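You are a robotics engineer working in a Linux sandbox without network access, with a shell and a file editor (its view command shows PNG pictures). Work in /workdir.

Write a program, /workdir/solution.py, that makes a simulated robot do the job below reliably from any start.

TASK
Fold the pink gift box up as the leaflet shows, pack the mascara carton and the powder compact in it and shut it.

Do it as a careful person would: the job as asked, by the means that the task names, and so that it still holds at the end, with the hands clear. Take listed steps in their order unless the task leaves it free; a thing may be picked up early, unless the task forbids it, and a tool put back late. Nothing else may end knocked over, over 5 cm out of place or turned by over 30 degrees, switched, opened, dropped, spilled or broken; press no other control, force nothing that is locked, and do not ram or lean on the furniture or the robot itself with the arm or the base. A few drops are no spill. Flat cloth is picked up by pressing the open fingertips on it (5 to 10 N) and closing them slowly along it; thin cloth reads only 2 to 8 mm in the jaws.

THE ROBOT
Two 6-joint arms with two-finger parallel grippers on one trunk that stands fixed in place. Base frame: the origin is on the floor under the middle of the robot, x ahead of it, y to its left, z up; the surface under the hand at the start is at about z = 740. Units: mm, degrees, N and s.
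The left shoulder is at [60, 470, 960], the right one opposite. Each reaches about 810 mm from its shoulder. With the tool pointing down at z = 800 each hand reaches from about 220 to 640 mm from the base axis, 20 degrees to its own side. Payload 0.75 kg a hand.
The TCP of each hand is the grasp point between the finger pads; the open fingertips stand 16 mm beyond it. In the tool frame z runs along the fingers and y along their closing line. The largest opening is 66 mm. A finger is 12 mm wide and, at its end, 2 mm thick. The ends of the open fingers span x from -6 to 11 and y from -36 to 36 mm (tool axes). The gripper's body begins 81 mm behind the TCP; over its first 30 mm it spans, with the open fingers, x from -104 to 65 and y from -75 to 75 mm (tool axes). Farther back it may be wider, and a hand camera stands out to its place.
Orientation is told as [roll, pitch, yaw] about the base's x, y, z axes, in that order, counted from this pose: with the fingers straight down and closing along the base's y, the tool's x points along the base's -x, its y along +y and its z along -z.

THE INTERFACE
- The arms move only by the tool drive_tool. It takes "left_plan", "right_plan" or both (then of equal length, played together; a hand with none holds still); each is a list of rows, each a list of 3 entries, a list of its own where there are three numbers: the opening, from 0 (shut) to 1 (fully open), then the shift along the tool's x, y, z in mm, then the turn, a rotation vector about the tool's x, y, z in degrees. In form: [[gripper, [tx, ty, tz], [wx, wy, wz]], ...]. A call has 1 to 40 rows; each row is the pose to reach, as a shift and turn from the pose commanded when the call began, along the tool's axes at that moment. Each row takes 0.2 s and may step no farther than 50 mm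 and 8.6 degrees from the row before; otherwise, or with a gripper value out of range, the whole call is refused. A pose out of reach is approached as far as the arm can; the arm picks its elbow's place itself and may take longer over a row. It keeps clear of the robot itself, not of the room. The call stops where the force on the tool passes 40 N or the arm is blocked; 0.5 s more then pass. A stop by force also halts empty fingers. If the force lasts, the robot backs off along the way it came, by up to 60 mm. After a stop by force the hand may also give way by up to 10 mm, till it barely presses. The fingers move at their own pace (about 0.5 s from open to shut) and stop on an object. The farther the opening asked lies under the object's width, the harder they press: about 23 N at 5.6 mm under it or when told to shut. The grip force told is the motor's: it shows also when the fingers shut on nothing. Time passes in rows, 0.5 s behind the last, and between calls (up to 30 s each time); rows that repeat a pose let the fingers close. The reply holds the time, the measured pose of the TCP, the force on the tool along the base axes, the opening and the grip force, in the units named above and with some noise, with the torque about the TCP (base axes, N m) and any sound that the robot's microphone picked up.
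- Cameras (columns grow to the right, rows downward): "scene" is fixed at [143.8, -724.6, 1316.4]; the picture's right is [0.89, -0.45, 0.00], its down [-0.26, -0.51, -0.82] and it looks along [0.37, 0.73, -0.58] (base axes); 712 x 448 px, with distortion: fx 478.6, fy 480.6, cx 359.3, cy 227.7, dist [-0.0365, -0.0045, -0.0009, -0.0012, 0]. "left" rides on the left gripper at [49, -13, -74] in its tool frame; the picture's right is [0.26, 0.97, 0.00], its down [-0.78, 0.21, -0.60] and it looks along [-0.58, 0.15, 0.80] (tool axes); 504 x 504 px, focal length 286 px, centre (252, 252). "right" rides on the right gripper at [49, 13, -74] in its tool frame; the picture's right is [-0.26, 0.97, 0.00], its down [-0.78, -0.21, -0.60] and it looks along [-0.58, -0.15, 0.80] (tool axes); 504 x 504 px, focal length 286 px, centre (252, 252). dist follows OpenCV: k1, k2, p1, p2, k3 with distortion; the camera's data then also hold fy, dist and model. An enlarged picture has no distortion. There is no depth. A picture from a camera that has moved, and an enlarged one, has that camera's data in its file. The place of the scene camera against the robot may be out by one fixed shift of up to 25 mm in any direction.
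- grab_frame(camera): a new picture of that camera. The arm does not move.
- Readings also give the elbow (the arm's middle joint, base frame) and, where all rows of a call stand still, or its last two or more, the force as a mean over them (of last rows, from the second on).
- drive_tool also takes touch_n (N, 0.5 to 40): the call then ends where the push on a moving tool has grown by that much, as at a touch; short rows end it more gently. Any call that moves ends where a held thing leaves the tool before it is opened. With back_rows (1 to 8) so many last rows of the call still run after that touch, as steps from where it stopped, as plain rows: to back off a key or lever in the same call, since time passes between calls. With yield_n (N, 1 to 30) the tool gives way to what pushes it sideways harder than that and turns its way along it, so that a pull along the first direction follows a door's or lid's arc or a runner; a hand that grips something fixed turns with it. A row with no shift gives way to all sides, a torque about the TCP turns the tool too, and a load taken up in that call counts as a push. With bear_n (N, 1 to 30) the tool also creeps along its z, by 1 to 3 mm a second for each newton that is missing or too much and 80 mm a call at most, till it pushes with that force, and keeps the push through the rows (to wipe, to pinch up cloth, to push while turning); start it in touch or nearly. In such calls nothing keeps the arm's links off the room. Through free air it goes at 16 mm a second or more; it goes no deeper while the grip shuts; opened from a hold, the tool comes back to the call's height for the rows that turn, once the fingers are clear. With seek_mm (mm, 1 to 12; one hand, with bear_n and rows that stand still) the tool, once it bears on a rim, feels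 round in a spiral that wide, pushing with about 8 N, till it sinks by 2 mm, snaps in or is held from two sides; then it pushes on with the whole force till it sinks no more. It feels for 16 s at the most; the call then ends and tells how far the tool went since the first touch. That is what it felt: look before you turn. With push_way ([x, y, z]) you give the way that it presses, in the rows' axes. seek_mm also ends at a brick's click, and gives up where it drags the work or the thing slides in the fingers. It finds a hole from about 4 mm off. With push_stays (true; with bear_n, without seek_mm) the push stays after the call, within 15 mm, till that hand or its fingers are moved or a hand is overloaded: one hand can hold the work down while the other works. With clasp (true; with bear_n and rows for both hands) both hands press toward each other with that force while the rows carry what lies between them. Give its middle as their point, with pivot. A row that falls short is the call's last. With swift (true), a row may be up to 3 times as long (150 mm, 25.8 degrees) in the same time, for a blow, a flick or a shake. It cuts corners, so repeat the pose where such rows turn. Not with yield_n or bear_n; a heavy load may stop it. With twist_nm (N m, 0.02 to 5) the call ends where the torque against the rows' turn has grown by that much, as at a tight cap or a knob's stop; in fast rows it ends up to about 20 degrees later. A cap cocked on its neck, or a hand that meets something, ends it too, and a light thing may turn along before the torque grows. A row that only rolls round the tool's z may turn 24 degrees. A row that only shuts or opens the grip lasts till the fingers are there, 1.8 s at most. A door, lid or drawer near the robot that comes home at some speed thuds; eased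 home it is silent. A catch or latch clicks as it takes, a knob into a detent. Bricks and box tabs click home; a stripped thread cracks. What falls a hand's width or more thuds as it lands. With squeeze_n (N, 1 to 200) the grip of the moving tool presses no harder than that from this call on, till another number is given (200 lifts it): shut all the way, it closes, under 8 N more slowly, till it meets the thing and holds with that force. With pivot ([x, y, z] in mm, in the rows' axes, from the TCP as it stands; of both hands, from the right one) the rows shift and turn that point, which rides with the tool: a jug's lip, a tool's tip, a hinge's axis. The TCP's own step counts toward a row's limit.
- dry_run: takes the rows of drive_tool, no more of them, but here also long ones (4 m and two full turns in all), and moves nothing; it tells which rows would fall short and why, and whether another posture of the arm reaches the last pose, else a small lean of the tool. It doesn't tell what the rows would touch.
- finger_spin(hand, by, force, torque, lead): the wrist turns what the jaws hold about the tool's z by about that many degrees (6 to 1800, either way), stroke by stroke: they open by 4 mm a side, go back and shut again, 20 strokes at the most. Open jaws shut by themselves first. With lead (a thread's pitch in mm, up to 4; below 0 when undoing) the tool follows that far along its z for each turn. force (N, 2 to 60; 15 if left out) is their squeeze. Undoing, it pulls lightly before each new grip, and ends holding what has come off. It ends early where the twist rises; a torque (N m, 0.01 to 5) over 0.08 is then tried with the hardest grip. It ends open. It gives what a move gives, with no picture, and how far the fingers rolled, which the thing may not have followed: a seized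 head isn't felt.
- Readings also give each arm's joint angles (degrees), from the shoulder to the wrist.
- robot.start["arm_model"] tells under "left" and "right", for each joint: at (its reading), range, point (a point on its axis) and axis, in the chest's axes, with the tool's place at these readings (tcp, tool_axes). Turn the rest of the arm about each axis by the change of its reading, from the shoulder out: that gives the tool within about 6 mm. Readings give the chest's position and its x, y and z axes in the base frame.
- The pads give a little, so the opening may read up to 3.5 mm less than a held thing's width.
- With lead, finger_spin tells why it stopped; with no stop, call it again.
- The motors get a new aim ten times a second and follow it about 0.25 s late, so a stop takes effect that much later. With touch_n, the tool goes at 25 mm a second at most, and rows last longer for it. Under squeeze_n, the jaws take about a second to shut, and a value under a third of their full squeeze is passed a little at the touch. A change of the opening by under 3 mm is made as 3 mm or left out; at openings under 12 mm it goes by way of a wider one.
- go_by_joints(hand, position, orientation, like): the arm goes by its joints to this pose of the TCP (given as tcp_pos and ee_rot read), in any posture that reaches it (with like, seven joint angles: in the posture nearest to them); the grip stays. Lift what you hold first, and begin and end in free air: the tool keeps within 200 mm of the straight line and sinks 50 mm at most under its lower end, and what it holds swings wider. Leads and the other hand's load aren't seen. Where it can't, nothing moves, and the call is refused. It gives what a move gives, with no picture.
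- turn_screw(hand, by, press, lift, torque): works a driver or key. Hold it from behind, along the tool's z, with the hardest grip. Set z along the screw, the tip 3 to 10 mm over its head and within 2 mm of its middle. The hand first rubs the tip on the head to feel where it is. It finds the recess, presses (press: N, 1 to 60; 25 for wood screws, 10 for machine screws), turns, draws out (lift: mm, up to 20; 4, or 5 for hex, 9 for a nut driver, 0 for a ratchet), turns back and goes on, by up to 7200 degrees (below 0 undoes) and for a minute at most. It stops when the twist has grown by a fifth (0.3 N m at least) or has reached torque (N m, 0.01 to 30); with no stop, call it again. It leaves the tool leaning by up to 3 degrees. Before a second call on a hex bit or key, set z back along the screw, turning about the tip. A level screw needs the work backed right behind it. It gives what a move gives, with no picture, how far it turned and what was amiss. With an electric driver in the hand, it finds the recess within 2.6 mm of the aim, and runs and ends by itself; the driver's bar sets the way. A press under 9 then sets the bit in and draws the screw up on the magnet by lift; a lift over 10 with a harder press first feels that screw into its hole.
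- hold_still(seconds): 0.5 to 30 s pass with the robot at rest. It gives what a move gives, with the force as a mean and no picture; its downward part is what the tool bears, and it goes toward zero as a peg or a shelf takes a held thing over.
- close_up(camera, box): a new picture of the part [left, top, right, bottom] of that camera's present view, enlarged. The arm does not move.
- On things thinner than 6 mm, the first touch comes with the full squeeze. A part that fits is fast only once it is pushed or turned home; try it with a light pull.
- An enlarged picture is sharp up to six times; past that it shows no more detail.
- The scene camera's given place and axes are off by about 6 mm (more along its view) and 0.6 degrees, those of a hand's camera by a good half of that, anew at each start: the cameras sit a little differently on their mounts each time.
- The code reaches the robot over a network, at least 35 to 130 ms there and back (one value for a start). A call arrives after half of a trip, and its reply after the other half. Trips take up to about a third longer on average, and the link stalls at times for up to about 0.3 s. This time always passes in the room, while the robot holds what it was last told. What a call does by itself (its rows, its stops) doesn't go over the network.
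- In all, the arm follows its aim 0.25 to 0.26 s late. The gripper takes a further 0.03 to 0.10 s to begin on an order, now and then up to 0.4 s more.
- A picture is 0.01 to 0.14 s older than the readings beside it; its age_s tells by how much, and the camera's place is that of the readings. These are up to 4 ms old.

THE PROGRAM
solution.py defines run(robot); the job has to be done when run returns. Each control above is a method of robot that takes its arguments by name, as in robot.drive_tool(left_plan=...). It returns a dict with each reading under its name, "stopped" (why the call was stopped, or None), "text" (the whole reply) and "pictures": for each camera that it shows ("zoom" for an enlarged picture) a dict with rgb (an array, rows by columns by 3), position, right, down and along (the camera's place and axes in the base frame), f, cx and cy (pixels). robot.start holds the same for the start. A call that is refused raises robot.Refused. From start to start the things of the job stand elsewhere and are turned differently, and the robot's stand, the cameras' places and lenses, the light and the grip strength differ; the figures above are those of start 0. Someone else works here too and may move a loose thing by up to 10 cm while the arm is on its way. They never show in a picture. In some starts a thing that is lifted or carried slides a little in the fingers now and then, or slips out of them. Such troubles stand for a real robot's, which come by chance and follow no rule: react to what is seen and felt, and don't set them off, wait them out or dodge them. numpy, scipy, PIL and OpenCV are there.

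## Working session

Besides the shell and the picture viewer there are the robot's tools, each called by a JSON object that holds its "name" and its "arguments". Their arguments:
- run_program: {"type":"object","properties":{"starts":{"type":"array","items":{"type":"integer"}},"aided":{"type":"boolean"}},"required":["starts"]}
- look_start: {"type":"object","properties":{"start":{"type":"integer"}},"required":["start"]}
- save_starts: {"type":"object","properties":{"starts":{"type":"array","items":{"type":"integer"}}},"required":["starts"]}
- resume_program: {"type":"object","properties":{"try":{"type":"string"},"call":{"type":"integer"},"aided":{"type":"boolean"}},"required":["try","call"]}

Start 0 reads:
t: 0.0
left_tcp_pos: [440.5, 300.2, 978.6]
left_ee_rot: [0.3, 0.5, -0.2]
left_contact_force: [0.0, 0.8, 0.4]
left_torque: [0.04, 0.0, 0.0]
left_width: 66.0
left_gripper_force: 0.0
left_joint angles: [24.1, 12.9, 0.0, 88.8, 0.0, 78.9, 23.9]
left_elbow: [174.0, 419.1, 1238.9]
right_tcp_pos: [277.9, -83.7, 1048.3]
right_ee_rot: [-0.7, 0.3, 0.0]
right_contact_force: [-1.0, -0.7, 0.2]
right_torque: [-0.02, -0.02, 0.01]
right_width: 66.0
right_gripper_force: 0.1
right_joint angles: [60.6, 17.4, 0.0, 68.9, -0.1, 94.5, 60.5]
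right_elbow: [132.1, -342.0, 1228.0]
chest position: [0.1, 0.1, 959.9]
chest axes: [[1.0, 0.0, 0.0], [0.0, 1.0, 0.0], [0.0, 0.0, 1.0]]
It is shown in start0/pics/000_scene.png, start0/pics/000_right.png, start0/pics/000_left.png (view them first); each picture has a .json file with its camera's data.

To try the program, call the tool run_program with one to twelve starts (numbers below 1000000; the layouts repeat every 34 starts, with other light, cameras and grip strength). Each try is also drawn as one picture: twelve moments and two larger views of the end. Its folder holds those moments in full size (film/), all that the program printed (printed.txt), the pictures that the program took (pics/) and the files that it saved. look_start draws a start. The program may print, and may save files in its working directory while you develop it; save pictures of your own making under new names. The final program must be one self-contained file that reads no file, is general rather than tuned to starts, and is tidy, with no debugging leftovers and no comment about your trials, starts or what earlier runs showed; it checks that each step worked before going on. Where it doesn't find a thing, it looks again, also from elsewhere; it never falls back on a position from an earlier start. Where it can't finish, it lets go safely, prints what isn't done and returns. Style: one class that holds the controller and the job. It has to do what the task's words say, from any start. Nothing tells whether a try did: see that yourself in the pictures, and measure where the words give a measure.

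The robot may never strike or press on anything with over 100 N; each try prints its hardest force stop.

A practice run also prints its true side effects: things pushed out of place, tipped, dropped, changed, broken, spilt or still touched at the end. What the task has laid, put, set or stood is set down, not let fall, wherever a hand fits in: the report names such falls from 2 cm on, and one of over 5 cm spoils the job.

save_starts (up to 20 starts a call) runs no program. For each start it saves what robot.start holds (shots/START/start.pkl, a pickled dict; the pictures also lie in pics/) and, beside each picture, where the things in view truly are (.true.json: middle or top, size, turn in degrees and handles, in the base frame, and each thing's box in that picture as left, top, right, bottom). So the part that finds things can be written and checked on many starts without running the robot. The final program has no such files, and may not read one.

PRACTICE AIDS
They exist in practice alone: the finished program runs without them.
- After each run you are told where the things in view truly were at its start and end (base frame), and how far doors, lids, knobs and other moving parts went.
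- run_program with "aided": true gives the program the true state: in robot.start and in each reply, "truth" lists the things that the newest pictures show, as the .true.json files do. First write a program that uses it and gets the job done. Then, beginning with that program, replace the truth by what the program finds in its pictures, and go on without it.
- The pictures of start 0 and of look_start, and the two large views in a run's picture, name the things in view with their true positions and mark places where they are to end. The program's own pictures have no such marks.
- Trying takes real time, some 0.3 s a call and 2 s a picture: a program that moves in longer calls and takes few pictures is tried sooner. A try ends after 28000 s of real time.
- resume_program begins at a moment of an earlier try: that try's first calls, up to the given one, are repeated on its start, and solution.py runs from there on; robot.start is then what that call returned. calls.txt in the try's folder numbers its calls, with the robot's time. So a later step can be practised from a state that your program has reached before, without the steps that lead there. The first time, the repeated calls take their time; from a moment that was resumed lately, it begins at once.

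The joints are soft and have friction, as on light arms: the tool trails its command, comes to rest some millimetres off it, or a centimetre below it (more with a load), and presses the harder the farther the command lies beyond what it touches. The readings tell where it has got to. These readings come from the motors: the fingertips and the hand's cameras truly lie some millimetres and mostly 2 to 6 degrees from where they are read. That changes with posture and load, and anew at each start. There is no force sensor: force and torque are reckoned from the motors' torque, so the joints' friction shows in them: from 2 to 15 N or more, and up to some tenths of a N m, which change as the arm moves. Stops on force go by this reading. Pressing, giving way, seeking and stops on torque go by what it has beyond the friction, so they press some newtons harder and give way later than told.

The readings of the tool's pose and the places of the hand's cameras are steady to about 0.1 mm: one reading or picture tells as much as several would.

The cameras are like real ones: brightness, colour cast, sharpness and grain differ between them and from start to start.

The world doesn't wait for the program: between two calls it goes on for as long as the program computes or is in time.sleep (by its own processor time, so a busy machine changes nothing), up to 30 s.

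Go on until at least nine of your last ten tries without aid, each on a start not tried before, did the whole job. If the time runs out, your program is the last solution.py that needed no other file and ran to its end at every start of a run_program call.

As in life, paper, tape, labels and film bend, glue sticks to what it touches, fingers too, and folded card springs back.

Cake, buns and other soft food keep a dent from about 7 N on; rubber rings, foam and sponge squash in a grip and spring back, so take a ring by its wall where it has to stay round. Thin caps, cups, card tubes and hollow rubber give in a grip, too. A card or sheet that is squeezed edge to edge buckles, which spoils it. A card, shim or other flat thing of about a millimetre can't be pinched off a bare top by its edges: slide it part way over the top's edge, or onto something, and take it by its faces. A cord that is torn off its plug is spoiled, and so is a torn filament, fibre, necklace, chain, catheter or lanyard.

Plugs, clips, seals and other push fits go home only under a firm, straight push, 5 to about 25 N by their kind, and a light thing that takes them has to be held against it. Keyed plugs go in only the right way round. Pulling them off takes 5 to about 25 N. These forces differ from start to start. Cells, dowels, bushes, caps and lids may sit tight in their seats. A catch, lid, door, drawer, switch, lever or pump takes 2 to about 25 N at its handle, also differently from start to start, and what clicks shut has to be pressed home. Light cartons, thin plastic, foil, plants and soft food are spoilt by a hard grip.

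```bash
cd /workdir; ls -laR . | head -50; cat start0/pics/*.json; nproc; free -g; python3 -V
```

```text
.:
total 16
drwxr-xr-x  4 agent agent 4096 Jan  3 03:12 .
drwxr-xr-x 22 root  root  4096 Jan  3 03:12 ..
drwxr-xr-x  2 agent agent 4096 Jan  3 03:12 pics
drwxr-xr-x  3 agent agent 4096 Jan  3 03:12 start0

./pics:
total 8
drwxr-xr-x 2 agent agent 4096 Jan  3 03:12 .
drwxr-xr-x 4 agent agent 4096 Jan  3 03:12 ..

./start0:
total 12
drwxr-xr-x 3 agent agent 4096 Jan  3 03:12 .
drwxr-xr-x 4 agent agent 4096 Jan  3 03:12 ..
drwxr-xr-x 2 agent agent 4096 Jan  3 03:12 pics

./start0/pics:
total 1248
drwxr-xr-x 2 agent agent   4096 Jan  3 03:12 .
drwxr-xr-x 3 agent agent   4096 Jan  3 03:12 ..
-rw-r--r-- 1 agent agent    195 Jan  1  1970 000_left.json
-rw-r--r-- 1 agent agent 393597 Jan  1  1970 000_left.png
-rw-r--r-- 1 agent agent    198 Jan  1  1970 000_right.json
-rw-r--r-- 1 agent agent 385659 Jan  1  1970 000_right.png
-rw-r--r-- 1 agent agent    278 Jan  1  1970 000_scene.json
-rw-r--r-- 1 agent agent 468056 Jan  1  1970 000_scene.png
{"position": [392.6, 286.4, 1053.9], "right": [-0.2533, 0.9673, 0.0076], "down": [0.781, 0.1999, 0.5917], "along": [0.5708, 0.1559, -0.8061], "f": 286.2, "cx": 252.0, "cy": 252.0, "age_s": 0.043}{"position": [229.3, -70.8, 1122.4], "right": [0.2555, 0.9667, -0.0107], "down": [0.7781, -0.1991, 0.5958], "along": [0.5739, -0.1606, -0.8031], "f": 286.2, "cx": 252.0, "cy": 252.0, "age_s": 0.024}{"position": [143.8, -724.6, 1316.4], "right": [0.8913, -0.4534, 0.0], "down": [-0.2618, -0.5145, -0.8165], "along": [0.3703, 0.7278, -0.5773], "f": 478.6, "cx": 359.3, "cy": 227.7, "fy": 480.6, "dist": [-0.0365, -0.0045, -0.0009, -0.0012, 0], "model": "radial", "age_s": 0.045}2
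               total        used        free      shared  buff/cache   available
Mem:               3           0           3           0           0           3
Swap:              0           0           0
Python 3.13.15
```

View /workdir/start0/pics/000_scene.png

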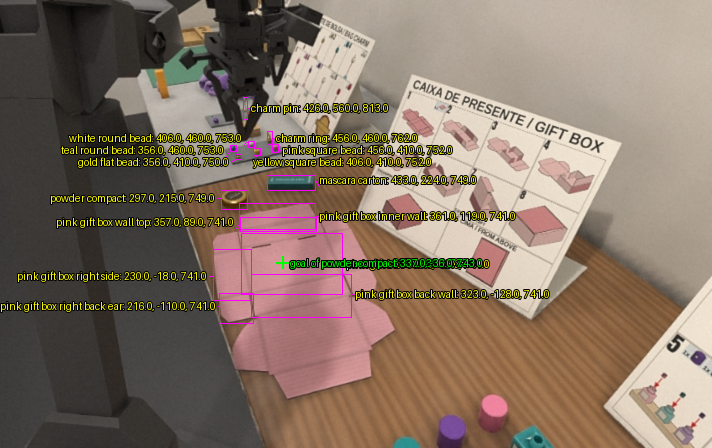

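View /workdir/start0/pics/000_right.png

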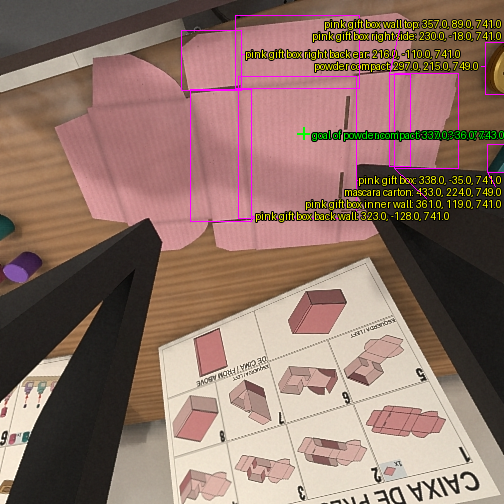

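View /workdir/start0/pics/000_left.png

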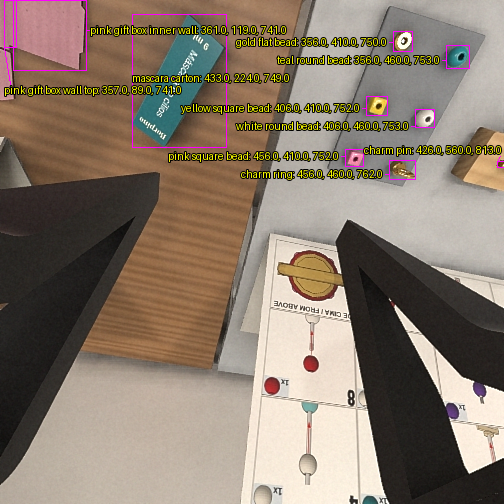

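{"name": "save_starts", "arguments": {"starts": [0,1,2,3,4,5,6,7,8,9,10,11,12,13,14,15,16,17,18,19]}}

```text
shots/0: start.pkl, pics/000_scene.true.json, pics/000_right.true.json, pics/000_left.true.json
shots/1: start.pkl, pics/000_scene.true.json, pics/000_right.true.json, pics/000_left.true.json
shots/2: start.pkl, pics/000_scene.true.json, pics/000_right.true.json, pics/000_left.true.json
shots/3: start.pkl, pics/000_scene.true.json, pics/000_right.true.json, pics/000_left.true.json
shots/4: start.pkl, pics/000_scene.true.json, pics/000_right.true.json, pics/000_left.true.json
shots/5: start.pkl, pics/000_scene.true.json, pics/000_right.true.json, pics/000_left.true.json
shots/6: start.pkl, pics/000_scene.true.json, pics/000_right.true.json, pics/000_left.true.json
shots/7: start.pkl, pics/000_scene.true.json, pics/000_right.true.json, pics/000_left.true.json
shots/8: start.pkl, pics/000_scene.true.json, pics/000_right.true.json, pics/000_left.true.json
shots/9: start.pkl, pics/000_scene.true.json, pics/000_right.true.json, pics/000_left.true.json
shots/10: start.pkl, pics/000_scene.true.json, pics/000_right.true.json, pics/000_left.true.json
shots/11: start.pkl, pics/000_scene.true.json, pics/000_right.true.json, pics/000_left.true.json
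shots/12: start.pkl, pics/000_scene.true.json, pics/000_right.true.json, pics/000_left.true.json
shots/13: start.pkl, pics/000_scene.true.json, pics/000_right.true.json, pics/000_left.true.json
shots/14: start.pkl, pics/000_scene.true.json, pics/000_right.true.json, pics/000_left.true.json
shots/15: start.pkl, pics/000_scene.true.json, pics/000_right.true.json, pics/000_left.true.json
shots/16: start.pkl, pics/000_scene.true.json, pics/000_right.true.json, pics/000_left.true.json
shots/17: start.pkl, pics/000_scene.true.json, pics/000_right.true.json, pics/000_left.true.json
shots/18: start.pkl, pics/000_scene.true.json, pics/000_right.true.json, pics/000_left.true.json
shots/19: start.pkl, pics/000_scene.true.json, pics/000_right.true.json, pics/000_left.true.json
```

{"name": "save_starts", "arguments": {"starts": [20,21,22,23,24,25,26,27,28,29,30,31,32,33]}}

```text
shots/20: start.pkl, pics/000_scene.true.json, pics/000_right.true.json, pics/000_left.true.json
shots/21: start.pkl, pics/000_scene.true.json, pics/000_right.true.json, pics/000_left.true.json
shots/22: start.pkl, pics/000_scene.true.json, pics/000_right.true.json, pics/000_left.true.json
shots/23: start.pkl, pics/000_scene.true.json, pics/000_right.true.json, pics/000_left.true.json
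shots/24: start.pkl, pics/000_scene.true.json, pics/000_right.true.json, pics/000_left.true.json
shots/25: start.pkl, pics/000_scene.true.json, pics/000_right.true.json, pics/000_left.true.json
shots/26: start.pkl, pics/000_scene.true.json, pics/000_right.true.json, pics/000_left.true.json
shots/27: start.pkl, pics/000_scene.true.json, pics/000_right.true.json, pics/000_left.true.json
shots/28: start.pkl, pics/000_scene.true.json, pics/000_right.true.json, pics/000_left.true.json
shots/29: start.pkl, pics/000_scene.true.json, pics/000_right.true.json, pics/000_left.true.json
shots/30: start.pkl, pics/000_scene.true.json, pics/000_right.true.json, pics/000_left.true.json
shots/31: start.pkl, pics/000_scene.true.json, pics/000_right.true.json, pics/000_left.true.json
shots/32: start.pkl, pics/000_scene.true.json, pics/000_right.true.json, pics/000_left.true.json
shots/33: start.pkl, pics/000_scene.true.json, pics/000_right.true.json, pics/000_left.true.json
```

```bash
cd /workdir; ls shots/0 shots/0/pics; cat shots/0/pics/000_scene.true.json; echo; cat shots/0/pics/000_right.true.json; echo; python3 -c "
import pickle
d=pickle.load(open('shots/0/start.pkl','rb'))
for k,v in d.items():
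    if k=='pictures':
        for c,p in v.items(): print(c,{a:(b if a!='rgb' else b.shape) for a,b in p.items()})
    else: print(k,':',v)
"
```

```text
shots/0:
pics
start.pkl

shots/0/pics:
000_left.json
000_left.png
000_left.true.json
000_right.json
000_right.png
000_right.true.json
000_scene.json
000_scene.png
000_scene.true.json
{"time_s": 0.0, "things": [{"name": "pink gift box", "centre": [338.0, -35.0, 741.0], "size": [163.0, 133.0, 3.0], "yaw": 171.0, "tilt": 0, "foot_top_z": [740.0, 743.0], "box": [241, 233, 342, 294]}, {"name": "mascara carton", "centre": [433.0, 224.0, 749.0], "size": [36.0, 105.0, 18.0], "yaw": -116.0, "tilt": 0, "foot_top_z": [740.0, 758.0], "box": [267, 175, 315, 190]}, {"name": "pink gift box inside", "top": [337.0, -36.0, 743.0], "size": [136.0, 96.0], "yaw": 171.0}, {"name": "powder compact", "centre": [297.0, 215.0, 749.0], "size": [56.0, 56.0, 18.0], "yaw": -151.0, "tilt": 0, "foot_top_z": [740.0, 758.0], "box": [221, 190, 247, 209]}, {"name": "pink square bead", "centre": [456.0, 410.0, 752.0], "size": [13.0, 13.0, 13.0], "yaw": -90.0, "tilt": 0, "foot_top_z": [746.0, 759.0], "box": [272, 144, 278, 152]}, {"name": "yellow square bead", "centre": [406.0, 410.0, 752.0], "size": [13.0, 13.0, 13.0], "yaw": -90.0, "tilt": 0, "foot_top_z": [746.0, 759.0], "box": [253, 148, 260, 155]}, {"name": "gold flat bead", "centre": [356.0, 410.0, 750.0], "size": [14.0, 13.0, 8.0], "yaw": -90.0, "tilt": 0, "foot_top_z": [746.0, 754.0], "box": [235, 154, 241, 159]}, {"name": "charm ring", "centre": [456.0, 460.0, 762.0], "size": [23.0, 14.0, 33.0], "yaw": -90.0, "tilt": 0, "foot_top_z": [746.0, 779.0], "box": [267, 131, 272, 144]}, {"name": "white round bead", "centre": [406.0, 460.0, 753.0], "size": [16.0, 15.0, 14.0], "yaw": -90.0, "tilt": 0, "foot_top_z":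 [746.0, 760.0], "box": [248, 141, 254, 147]}, {"name": "teal round bead", "centre": [356.0, 460.0, 753.0], "size": [16.0, 15.0, 14.0], "yaw": -90.0, "tilt": 0, "foot_top_z": [746.0, 760.0], "box": [230, 145, 236, 151]}, {"name": "pink gift box inner wall", "centre": [361.0, 119.0, 741.0], "handles": [[364.0, 138.0, 741.0]], "moves": "turns", "axis": [0.99, -0.15, 0.0], "pivot": [357.0, 92.0, 741.0], "now": -0.0, "shut_open": [90.0, 0.0], "box": [239, 203, 315, 229]}, {"name": "pink gift box right back ear", "centre": [216.0, -110.0, 741.0], "handles": [[217.0, -133.0, 741.0]], "moves": "turns", "axis": [-0.99, 0.15, 0.0], "pivot": [220.0, -81.0, 741.0], "now": 0.0, "shut_open": [90.0, 0.0], "box": [219, 293, 253, 323]}, {"name": "pink gift box back wall", "centre": [323.0, -128.0, 741.0], "moves": "turns", "axis": [-0.99, 0.15, 0.0], "pivot": [328.0, -101.0, 741.0], "now": -0.0, "shut_open": [90.0, 0.0], "box": [251, 274, 351, 317]}, {"name": "pink gift box right side", "centre": [230.0, -18.0, 741.0], "moves": "turns", "axis": [0.15, 0.99, 0.0], "pivot": [257.0, -22.0, 741.0], "now": -0.0, "shut_open": [90.0, 0.0], "box": [213, 249, 251, 300]}, {"name": "charm pin", "centre": [426.0, 560.0, 813.0], "size": [22.0, 10.0, 134.0], "yaw": -90.0, "tilt": 0, "foot_top_z": [746.0, 880.0], "box": [243, 97, 247, 119]}, {"name": "pink gift box wall top", "centre": [357.0, 89.0, 741.0], "moves": "turns", "axis": [0.99, -0.15, 0.0], "pivot": [356.0, 85.0, 741.0], "now": -0.0, "shut_open": [90.0, 0.0], "box": [240, 217, 316, 231]}]}
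{"time_s": 0.0, "things": [{"name": "pink gift box", "centre": [338.0, -35.0, 741.0], "size": [163.0, 133.0, 3.0], "yaw": 171.0, "tilt": 0, "foot_top_z": [740.0, 743.0], "box": [238, 76, 356, 218]}, {"name": "mascara carton", "centre": [433.0, 224.0, 749.0], "size": [36.0, 105.0, 18.0], "yaw": -116.0, "tilt": 0, "foot_top_z": [740.0, 758.0], "box": [487, 144, 504, 172]}, {"name": "pink gift box inside", "top": [337.0, -36.0, 743.0], "size": [136.0, 96.0], "yaw": 171.0}, {"name": "powder compact", "centre": [297.0, 215.0, 749.0], "size": [56.0, 56.0, 18.0], "yaw": -151.0, "tilt": 0, "foot_top_z": [740.0, 758.0], "box": [485, 42, 504, 94]}, {"name": "pink square bead", "centre": [456.0, 410.0, 752.0], "size": [13.0, 13.0, 13.0], "yaw": -90.0, "tilt": 0, "foot_top_z": [746.0, 759.0]}, {"name": "yellow square bead", "centre": [406.0, 410.0, 752.0], "size": [13.0, 13.0, 13.0], "yaw": -90.0, "tilt": 0, "foot_top_z": [746.0, 759.0]}, {"name": "gold flat bead", "centre": [356.0, 410.0, 750.0], "size": [14.0, 13.0, 8.0], "yaw": -90.0, "tilt": 0, "foot_top_z": [746.0, 754.0]}, {"name": "charm ring", "centre": [456.0, 460.0, 762.0], "size": [23.0, 14.0, 33.0], "yaw": -90.0, "tilt": 0, "foot_top_z": [746.0, 779.0]}, {"name": "white round bead", "centre": [406.0, 460.0, 753.0], "size": [16.0, 15.0, 14.0], "yaw": -90.0, "tilt": 0, "foot_top_z": [746.0, 760.0]}, {"name": "teal round bead", "centre": [356.0, 460.0, 753.0], "size": [16.0, 15.0, 14.0], "yaw": -90.0, "tilt": 0, "foot_top_z": [746.0, 760.0]}, {"name": "pink gift box inner wall", "centre": [361.0, 119.0, 741.0], "handles": [[364.0, 138.0, 741.0]], "moves": "turns", "axis": [0.99, -0.15, 0.0], "pivot": [357.0, 92.0, 741.0], "now": -0.0, "shut_open": [90.0, 0.0], "box": [394, 73, 458, 168]}, {"name": "pink gift box right back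 ear", "centre": [216.0, -110.0, 741.0], "handles": [[217.0, -133.0, 741.0]], "moves": "turns", "axis": [-0.99, 0.15, 0.0], "pivot": [220.0, -81.0, 741.0], "now": 0.0, "shut_open": [90.0, 0.0], "box": [181, 30, 241, 90]}, {"name": "pink gift box back wall", "centre": [323.0, -128.0, 741.0], "moves": "turns", "axis": [-0.99, 0.15, 0.0], "pivot": [328.0, -101.0, 741.0], "now": -0.0, "shut_open": [90.0, 0.0], "box": [190, 89, 251, 221]}, {"name": "pink gift box right side", "centre": [230.0, -18.0, 741.0], "moves": "turns", "axis": [0.15, 0.99, 0.0], "pivot": [257.0, -22.0, 741.0], "now": -0.0, "shut_open": [90.0, 0.0], "box": [235, 15, 359, 88]}, {"name": "charm pin", "centre": [426.0, 560.0, 813.0], "size": [22.0, 10.0, 134.0], "yaw": -90.0, "tilt": 0, "foot_top_z": [746.0, 880.0]}, {"name": "pink gift box wall top", "centre": [357.0, 89.0, 741.0], "moves": "turns", "axis": [0.99, -0.15, 0.0], "pivot": [356.0, 85.0, 741.0], "now": -0.0, "shut_open": [90.0, 0.0], "box": [389, 74, 410, 166]}]}
stopped : None
text : t: 0.0
left_tcp_pos: [440.5, 300.2, 978.6]
left_ee_rot: [0.3, 0.5, -0.2]
left_contact_force: [0.0, 0.8, 0.4]
left_torque: [0.04, 0.0, 0.0]
left_width: 66.0
left_gripper_force: 0.0
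left_joint angles: [24.1, 12.9, 0.0, 88.8, 0.0, 78.9, 23.9]
left_elbow: [174.0, 419.1, 1238.9]
right_tcp_pos: [277.9, -83.7, 1048.3]
right_ee_rot: [-0.7, 0.3, 0.0]
right_contact_force: [-1.0, -0.7, 0.2]
right_torque: [-0.02, -0.02, 0.01]
right_width: 66.0
right_gripper_force: 0.1
right_joint angles: [60.6, 17.4, 0.0, 68.9, -0.1, 94.5, 60.5]
right_elbow: [132.1, -342.0, 1228.0]
chest position: [0.1, 0.1, 959.9]
chest axes: [[1.0, 0.0, 0.0], [0.0, 1.0, 0.0], [0.0, 0.0, 1.0]]
t : 0.0
left_tcp_pos : [440.5, 300.2, 978.6]
left_ee_rot : [0.3, 0.5, -0.2]
left_contact_force : [0.0, 0.8, 0.4]
left_torque : [0.04, 0.0, 0.0]
left_width : 66.0
left_gripper_force : 0.0
left_joint angles : [24.1, 12.9, 0.0, 88.8, 0.0, 78.9, 23.9]
left_elbow : [174.0, 419.1, 1238.9]
right_tcp_pos : [277.9, -83.7, 1048.3]
right_ee_rot : [-0.7, 0.3, 0.0]
right_contact_force : [-1.0, -0.7, 0.2]
right_torque : [-0.02, -0.02, 0.01]
right_width : 66.0
right_gripper_force : 0.1
right_joint angles : [60.6, 17.4, 0.0, 68.9, -0.1, 94.5, 60.5]
right_elbow : [132.1, -342.0, 1228.0]
chest position : [0.1, 0.1, 959.9]
chest axes : [[1.0, 0.0, 0.0], [0.0, 1.0, 0.0], [0.0, 0.0, 1.0]]
scene {'position': array([ 143.8, -724.6, 1316.4]), 'right': array([ 0.8913, -0.4534,  0.    ]), 'down': array([-0.2618, -0.5145, -0.8165]), 'along': array([ 0.3703,  0.7278, -0.5773]), 'f': 478.6, 'cx': 359.3, 'cy': 227.7, 'fy': 480.6, 'dist': array([-0.0365, -0.0045, -0.0009, -0.0012,  0.    ]), 'model': 'radial', 'age_s': 0.045, 'rgb': (448, 712, 3)}
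right {'position': array([ 229.3,  -70.8, 1122.4]), 'right': array([ 0.2555,  0.9667, -0.0107]), 'down': array([ 0.7781, -0.1991,  0.5958]), 'along': array([ 0.5739, -0.1606, -0.8031]), 'f': 286.2, 'cx': 252.0, 'cy': 252.0, 'age_s': 0.024, 'rgb': (504, 504, 3)}
left {'position': array([ 392.6,  286.4, 1053.9]), 'right': array([-0.2533,  0.9673,  0.0076]), 'down': array([0.781 , 0.1999, 0.5917]), 'along': array([ 0.5708,  0.1559, -0.8061]), 'f': 286.2, 'cx': 252.0, 'cy': 252.0, 'age_s': 0.043, 'rgb': (504, 504, 3)}
arm_model : {'left': {'at': [24.08, 12.87, 0.0, 88.81, -0.03, 78.91, 23.87], 'range': [[-175.0, 175.0], [-104.0, 70.0], [0.0, 0.0], [2.0, 178.0], [-175.0, 175.0], [-105.0, 126.0], [-175.0, 175.0]], 'point': [[60.0, 470.0, -48.0], [60.0, 470.0, 0.0], [60.0, 470.0, 0.0], [174.0, 419.0, 279.2], [352.8, 339.1, 238.7], [442.2, 299.2, 218.5], [441.3, 299.6, 113.7]], 'axis': [[0.0, 0.0, -1.0], [0.408, 0.913, 0.0], [0.0, 0.0, 0.0], [0.408, 0.913, 0.0], [-0.8941, 0.3996, 0.2025], [0.4081, 0.9129, 0.0005], [0.0092, -0.0046, 0.9999]], 'slides': [False, False, False, False, False, False, False], 'tcp': [440.5, 300.1, 18.7], 'tool_axes': [[-1.0, 0.0029, 0.0084], [0.0029, 1.0, 0.0046], [-0.0084, 0.0046, -1.0]]}, 'right': {'at': [60.6, 17.39, 0.0, 68.87, -0.06, 94.46, 60.54], 'range': [[-175.0, 175.0], [-104.0, 70.0], [0.0, 0.0], [2.0, 178.0], [-175.0, 175.0], [-105.0, 126.0], [-175.0, 175.0]], 'point': [[60.0, -470.0, -48.1], [60.0, -470.0, 0.0], [60.0, -470.0, 0.0], [131.9, -342.4, 268.5], [229.9, -168.5, 281.5], [278.9, -81.6, 288.1], [278.3, -82.8, 183.3]], 'axis': [[0.0, 0.0, 1.0], [-0.8712, 0.491, 0.0], [0.0, 0.0, 0.0], [-0.8712, 0.491, 0.0], [0.4899, 0.8693, 0.0652], [-0.8711, 0.491, -0.0011], [-0.0052, -0.0115, -0.9999]], 'slides': [False, False, False, False, False,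 False, False], 'tcp': [277.9, -83.9, 88.3], 'tool_axes': [[-1.0, 0.0, 0.0044], [-0.0001, 0.9999, -0.0115], [-0.0044, -0.0115, -0.9999]]}}
```

```bash
cd /workdir; cat > ov.py <<'E'
import json,pickle,numpy as np
from PIL import Image
for s in range(34):
    T={}
    for c in ('scene','right','left'):
        for t in json.load(open(f'shots/{s}/pics/000_{c}.true.json'))['things']: T[t['name']]=t
    d=pickle.load(open(f'shots/{s}/start.pkl','rb'))
    def f(n):
        t=T.get(n)
        return (t['centre'],t['size'],t['yaw']) if t else None
    print(s,f('pink gift box'),f('mascara carton'),f('powder compact'),d['left_tcp_pos'],d['right_tcp_pos'],d['chest position'], d['pictures']['scene']['position'])
    if s<3: print(list(T))
for k in range(0,34,9):
    ims=[Image.open(f'shots/{s}/pics/000_scene.png') for s in range(k,min(k+9,34))]
    W=Image.new('RGB',(712*3,448*3))
    for i,im in enumerate(ims): W.paste(im,(712*(i%3),448*(i//3)))
    W.save(f'pics/ov{k}.png')
E
python3 ov.py
```

```text
0 ([338.0, -35.0, 741.0], [163.0, 133.0, 3.0], 171.0) ([433.0, 224.0, 749.0], [36.0, 105.0, 18.0], -116.0) ([297.0, 215.0, 749.0], [56.0, 56.0, 18.0], -151.0) [440.5, 300.2, 978.6] [277.9, -83.7, 1048.3] [0.1, 0.1, 959.9] [ 143.8 -724.6 1316.4]
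['pink gift box', 'mascara carton', 'pink gift box inside', 'powder compact', 'pink square bead', 'yellow square bead', 'gold flat bead', 'charm ring', 'white round bead', 'teal round bead', 'pink gift box inner wall', 'pink gift box right back ear', 'pink gift box back wall', 'pink gift box right side', 'charm pin', 'pink gift box wall top']
1 ([437.0, -137.0, 741.0], [163.0, 133.0, 3.0], -173.0) ([475.0, 168.0, 749.0], [36.0, 105.0, 18.0], -108.0) ([532.0, 76.0, 749.0], [56.0, 56.0, 18.0], -156.0) [324.7, 141.6, 1012.5] [316.6, -159.9, 1038.9] [0.0, 0.1, 960.1] [ 217.4    8.2 1694.3]
['pink gift box', 'mascara carton', 'pink gift box inside', 'powder compact', 'pink gift box right side', 'pink gift box right back ear', 'pink gift box inner wall', 'pink gift box right front ear', 'pink gift box wall top', 'pink gift box back wall', 'gold flat bead', 'pink gift box front wall', 'pink gift box right lid wing', 'yellow square bead', 'teal round bead', 'pink gift box lid']
2 ([418.0, -45.0, 741.0], [163.0, 133.0, 3.0], -149.0) ([593.0, 157.0, 749.0], [36.0, 105.0, 18.0], -128.0) ([377.0, 197.0, 749.0], [56.0, 56.0, 18.0], 96.0) [385.6, 231.5, 988.3] [337.6, -105.9, 993.4] [-0.2, -0.1, 960.2] [ 168.6  120.3 2071.2]
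['pink gift box', 'mascara carton', 'pink gift box inside', 'powder compact', 'pink gift box right side', 'pink gift box right back ear', 'pink gift box right front ear', 'gold flat bead', 'pink gift box back wall', 'pink gift box inner wall', 'pink gift box front wall', 'pink gift box left front ear', 'yellow square bead', 'pink gift box wall top', 'pink gift box right lid wing', 'teal round bead']
3 ([337.0, -25.0, 741.0], [163.0, 133.0, 3.0], 164.0) ([485.0, 187.0, 749.0], [36.0, 105.0, 18.0], 153.0) ([296.0, 222.0, 749.0], [56.0, 56.0, 18.0], 142.0) [377.4, 237.5, 1017.3] [350.4, -51.6, 1036.7] [0.1, 0.2, 960.0] [ 155.9  144.4 1705.2]
4 ([424.0, -117.0, 741.0], [163.0, 133.0, 3.0], 167.0) ([584.0, 150.0, 749.0], [36.0, 105.0, 18.0], 55.0) ([369.0, 135.0, 749.0], [56.0, 56.0, 18.0], 3.0) [362.7, 208.8, 1044.3] [334.2, -116.8, 981.3] [-0.0, -0.0, 959.9] [ 355.9 -369.5 1676.9]
5 ([418.0, -73.0, 741.0], [163.0, 133.0, 3.0], -169.0) ([437.0, 267.0, 749.0], [36.0, 105.0, 18.0], -82.0) ([390.0, 158.0, 749.0], [56.0, 56.0, 18.0], 119.0) [324.9, 140.8, 1002.8] [278.6, -81.0, 1073.4] [0.0, -0.2, 960.0] [ 209.9 -250.7 1698.9]
6 ([394.0, -92.0, 741.0], [163.0, 133.0, 3.0], 171.0) ([564.0, 151.0, 749.0], [36.0, 105.0, 18.0], 103.0) ([374.0, 149.0, 749.0], [56.0, 56.0, 18.0], 151.0) [423.4, 239.2, 976.7] [320.6, -150.3, 1008.7] [0.1, -0.0, 960.0] [ 145.9   79.1 2024.3]
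7 ([349.0, -140.0, 741.0], [163.0, 133.0, 3.0], 173.0) ([576.0, 140.0, 749.0], [36.0, 105.0, 18.0], 120.0) ([418.0, 94.0, 749.0], [56.0, 56.0, 18.0], -113.0) [349.3, 691.7, 1054.9] [355.9, -219.5, 1053.3] [0.1, 0.1, 960.1] [-245.8  712.1 1980.1]
8 ([445.0, -58.0, 741.0], [163.0, 133.0, 3.0], 158.0) ([600.0, 162.0, 749.0], [36.0, 105.0, 18.0], -52.0) ([361.0, 198.0, 749.0], [56.0, 56.0, 18.0], -68.0) [306.3, 738.6, 1037.3] [269.4, -107.0, 1067.6] [-0.1, 0.1, 960.0] [ 149.5  374.9 1860.7]
9 ([426.0, -69.0, 741.0], [163.0, 133.0, 3.0], 177.0) ([526.0, 228.0, 749.0], [36.0, 105.0, 18.0], 96.0) ([295.0, 199.0, 749.0], [56.0, 56.0, 18.0], -154.0) [405.9, 244.4, 976.0] [339.9, -97.7, 994.1] [0.2, -0.3, 959.9] [ 232.8  -74.8 1742.4]
10 ([364.0, -10.0, 741.0], [163.0, 133.0, 3.0], -154.0) ([563.0, 194.0, 749.0], [36.0, 105.0, 18.0], -50.0) ([306.0, 202.0, 749.0], [56.0, 56.0, 18.0], -104.0) [418.9, 362.2, 997.6] [351.0, -46.9, 1023.8] [-0.1, 0.1, 959.9] [ 159.4  243.4 1717.5]
11 ([367.0, 7.0, 741.0], [163.0, 133.0, 3.0], -168.0) ([564.0, 183.0, 749.0], [36.0, 105.0, 18.0], -96.0) ([363.0, 240.0, 749.0], [56.0, 56.0, 18.0], -178.0) [430.7, 391.0, 994.8] [289.2, -20.2, 1042.0] [-0.0, -0.1, 960.0] [ 178.8  -44.2 1761.5]
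12 ([432.0, -116.0, 741.0], [163.0, 133.0, 3.0], -14.0) ([589.0, 249.0, 749.0], [36.0, 105.0, 18.0], -123.0) ([307.0, 116.0, 749.0], [56.0, 56.0, 18.0], 120.0) [307.4, 177.4, 1066.8] [388.9, -152.0, 973.9] [0.2, 0.0, 959.9] [ 135.6   31.4 1701. ]
13 ([480.0, -159.0, 741.0], [163.0, 133.0, 3.0], -173.0) ([567.0, 86.0, 749.0], [36.0, 105.0, 18.0], 170.0) ([446.0, 130.0, 749.0], [56.0, 56.0, 18.0], 54.0) [382.3, 168.5, 991.8] [363.1, -208.0, 1038.1] [0.0, 0.0, 959.8] [ 298.5 -785.5 1396.7]
14 ([423.0, -15.0, 741.0], [163.0, 133.0, 3.0], 178.0) ([563.0, 203.0, 749.0], [36.0, 105.0, 18.0], 37.0) ([384.0, 243.0, 749.0], [56.0, 56.0, 18.0], 50.0) [358.8, 213.8, 968.9] [285.6, -49.6, 1011.7] [0.0, 0.1, 959.8] [ 176.4   20.5 1698.5]
15 ([502.0, -239.0, 741.0], [163.0, 133.0, 3.0], 146.0) ([347.0, 141.0, 749.0], [36.0, 105.0, 18.0], -86.0) ([404.0, 56.0, 749.0], [56.0, 56.0, 18.0], -100.0) [334.7, 117.4, 1032.5] [357.5, -218.2, 1071.2] [0.1, 0.1, 960.2] [ 225.3 -425.6 1749.8]
16 ([461.0, -134.0, 741.0], [163.0, 133.0, 3.0], -155.0) ([528.0, 122.0, 749.0], [36.0, 105.0, 18.0], -138.0) ([361.0, 73.0, 749.0], [56.0, 56.0, 18.0], -166.0) [328.3, 132.3, 1002.7] [332.8, -121.7, 1007.7] [0.0, 0.0, 960.1] [ 106.   240.9 2003.1]
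17 ([466.0, -2.0, 741.0], [163.0, 133.0, 3.0], 167.0) ([549.0, 267.0, 749.0], [36.0, 105.0, 18.0], 41.0) ([374.0, 318.0, 749.0], [56.0, 56.0, 18.0], -116.0) [483.1, 330.4, 977.3] [352.4, -28.7, 1001.4] [0.0, -0.2, 960.2] [ 272.3  288.5 1682. ]
18 ([371.0, -96.0, 741.0], [163.0, 133.0, 3.0], 179.0) ([414.0, 243.0, 749.0], [36.0, 105.0, 18.0], 176.0) ([286.0, 201.0, 749.0], [56.0, 56.0, 18.0], 56.0) [326.0, 140.2, 1047.5] [335.7, -112.4, 1010.9] [-0.0, -0.1, 960.0] [ 204.9  -74.3 1726.9]
19 ([479.0, -33.0, 741.0], [163.0, 133.0, 3.0], 175.0) ([589.0, 215.0, 749.0], [36.0, 105.0, 18.0], 2.0) ([502.0, 199.0, 749.0], [56.0, 56.0, 18.0], 49.0) [390.0, 259.5, 1030.0] [276.1, -89.6, 1066.1] [-0.1, -0.1, 960.0] [ 269.8 -286.9 1633.9]
20 ([414.0, -19.0, 741.0], [163.0, 133.0, 3.0], 152.0) ([403.0, 320.0, 749.0], [36.0, 105.0, 18.0], 153.0) ([276.0, 198.0, 749.0], [56.0, 56.0, 18.0], -86.0) [438.0, 301.1, 1012.6] [287.0, -42.2, 1061.0] [-0.2, -0.1, 959.9] [  75.1  129.7 2039.9]
21 ([343.0, -153.0, 741.0], [163.0, 133.0, 3.0], -177.0) ([471.0, 90.0, 749.0], [36.0, 105.0, 18.0], 92.0) ([277.0, 156.0, 749.0], [56.0, 56.0, 18.0], -163.0) [284.8, 55.0, 1056.1] [357.7, -216.9, 1040.6] [-0.2, 0.0, 959.9] [ -86.7 -356.  2005. ]
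22 ([246.0, 44.0, 741.0], [163.0, 133.0, 3.0], -173.0) ([479.0, 247.0, 749.0], [36.0, 105.0, 18.0], 98.0) ([334.0, 294.0, 749.0], [56.0, 56.0, 18.0], -16.0) [368.8, 428.7, 1059.5] [289.2, 18.8, 996.0] [0.2, -0.0, 960.0] [-1.600e+00  1.446e+02  2.033e+03]
23 ([453.0, -105.0, 741.0], [163.0, 133.0, 3.0], 124.0) ([627.0, 163.0, 749.0], [36.0, 105.0, 18.0], -5.0) ([348.0, 150.0, 749.0], [56.0, 56.0, 18.0], -143.0) [327.7, 717.9, 1046.6] [425.8, -219.5, 981.7] [0.1, -0.1, 959.9] [ 287.6  865.9 1608. ]
24 ([395.0, -94.0, 741.0], [163.0, 133.0, 3.0], 30.0) ([531.0, 164.0, 749.0], [36.0, 105.0, 18.0], -143.0) ([299.0, 237.0, 749.0], [56.0, 56.0, 18.0], 11.0) [360.0, 212.9, 979.7] [339.0, -103.3, 1042.4] [-0.1, 0.0, 960.0] [  46.4  -16.6 1692.6]
25 ([323.0, 20.0, 741.0], [163.0, 133.0, 3.0], 147.0) ([550.0, 216.0, 749.0], [36.0, 105.0, 18.0], 120.0) ([382.0, 286.0, 749.0], [56.0, 56.0, 18.0], -56.0) [420.2, 345.8, 1012.3] [289.3, -12.3, 981.1] [0.0, 0.2, 960.0] [ 103.8  161.8 1680.4]
26 ([402.0, -263.0, 741.0], [163.0, 133.0, 3.0], 160.0) ([445.0, 82.0, 749.0], [36.0, 105.0, 18.0], 180.0) ([297.0, 9.0, 749.0], [56.0, 56.0, 18.0], 60.0) [351.8, 40.4, 1006.5] [453.7, -351.4, 980.0] [0.1, -0.0, 960.0] [ 145.1 -204.1 1717.2]
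27 ([381.0, -92.0, 741.0], [163.0, 133.0, 3.0], -35.0) ([478.0, 227.0, 749.0], [36.0, 105.0, 18.0], -70.0) ([272.0, 120.0, 749.0], [56.0, 56.0, 18.0], -124.0) [382.4, 168.7, 979.2] [377.7, -178.3, 997.3] [0.1, -0.0, 960.1] [  39.5    9.8 1661.7]
28 ([405.0, -86.0, 741.0], [163.0, 133.0, 3.0], 169.0) ([319.0, 142.0, 749.0], [36.0, 105.0, 18.0], 2.0) ([472.0, 151.0, 749.0], [56.0, 56.0, 18.0], -1.0) [327.3, 135.5, 990.5] [321.1, -149.7, 1035.2] [-0.1, 0.2, 959.9] [ 243.8 -239.8 1756.9]
29 ([466.0, -90.0, 741.0], [163.0, 133.0, 3.0], 174.0) ([497.0, 180.0, 749.0], [36.0, 105.0, 18.0], 2.0) ([340.0, 170.0, 749.0], [56.0, 56.0, 18.0], 172.0) [328.6, 132.4, 996.4] [334.9, -114.1, 981.8] [-0.1, 0.2, 960.1] [ 194.3   71.6 1687.9]
30 ([411.0, -106.0, 741.0], [163.0, 133.0, 3.0], 178.0) ([547.0, 136.0, 749.0], [36.0, 105.0, 18.0], -130.0) ([361.0, 131.0, 749.0], [56.0, 56.0, 18.0], 136.0) [340.1, 99.0, 998.6] [331.0, -126.4, 1015.4] [-0.0, 0.1, 960.0] [  22.6 -228.7 2010.2]
31 ([386.0, -6.0, 741.0], [163.0, 133.0, 3.0], -179.0) ([551.0, 197.0, 749.0], [36.0, 105.0, 18.0], 11.0) ([409.0, 224.0, 749.0], [56.0, 56.0, 18.0], 161.0) [365.3, 204.6, 1008.2] [351.3, -44.9, 1029.5] [-0.1, 0.1, 959.9] [ 309.6 -135.4 1697. ]
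32 ([454.0, -60.0, 741.0], [163.0, 133.0, 3.0], 159.0) ([533.0, 233.0, 749.0], [36.0, 105.0, 18.0], -11.0) ([307.0, 240.0, 749.0], [56.0, 56.0, 18.0], -125.0) [371.5, 192.4, 1005.7] [348.1, -63.2, 993.2] [-0.1, 0.0, 959.9] [ 265.5   63.4 1744.8]
33 ([352.0, -84.0, 741.0], [163.0, 133.0, 3.0], 152.0) ([374.0, 196.0, 749.0], [36.0, 105.0, 18.0], -12.0) ([284.0, 206.0, 749.0], [56.0, 56.0, 18.0], 156.0) [365.9, 202.1, 983.5] [330.2, -128.0, 1030.8] [-0.0, -0.1, 960.2] [  23.2   20.3 1678.6]
```

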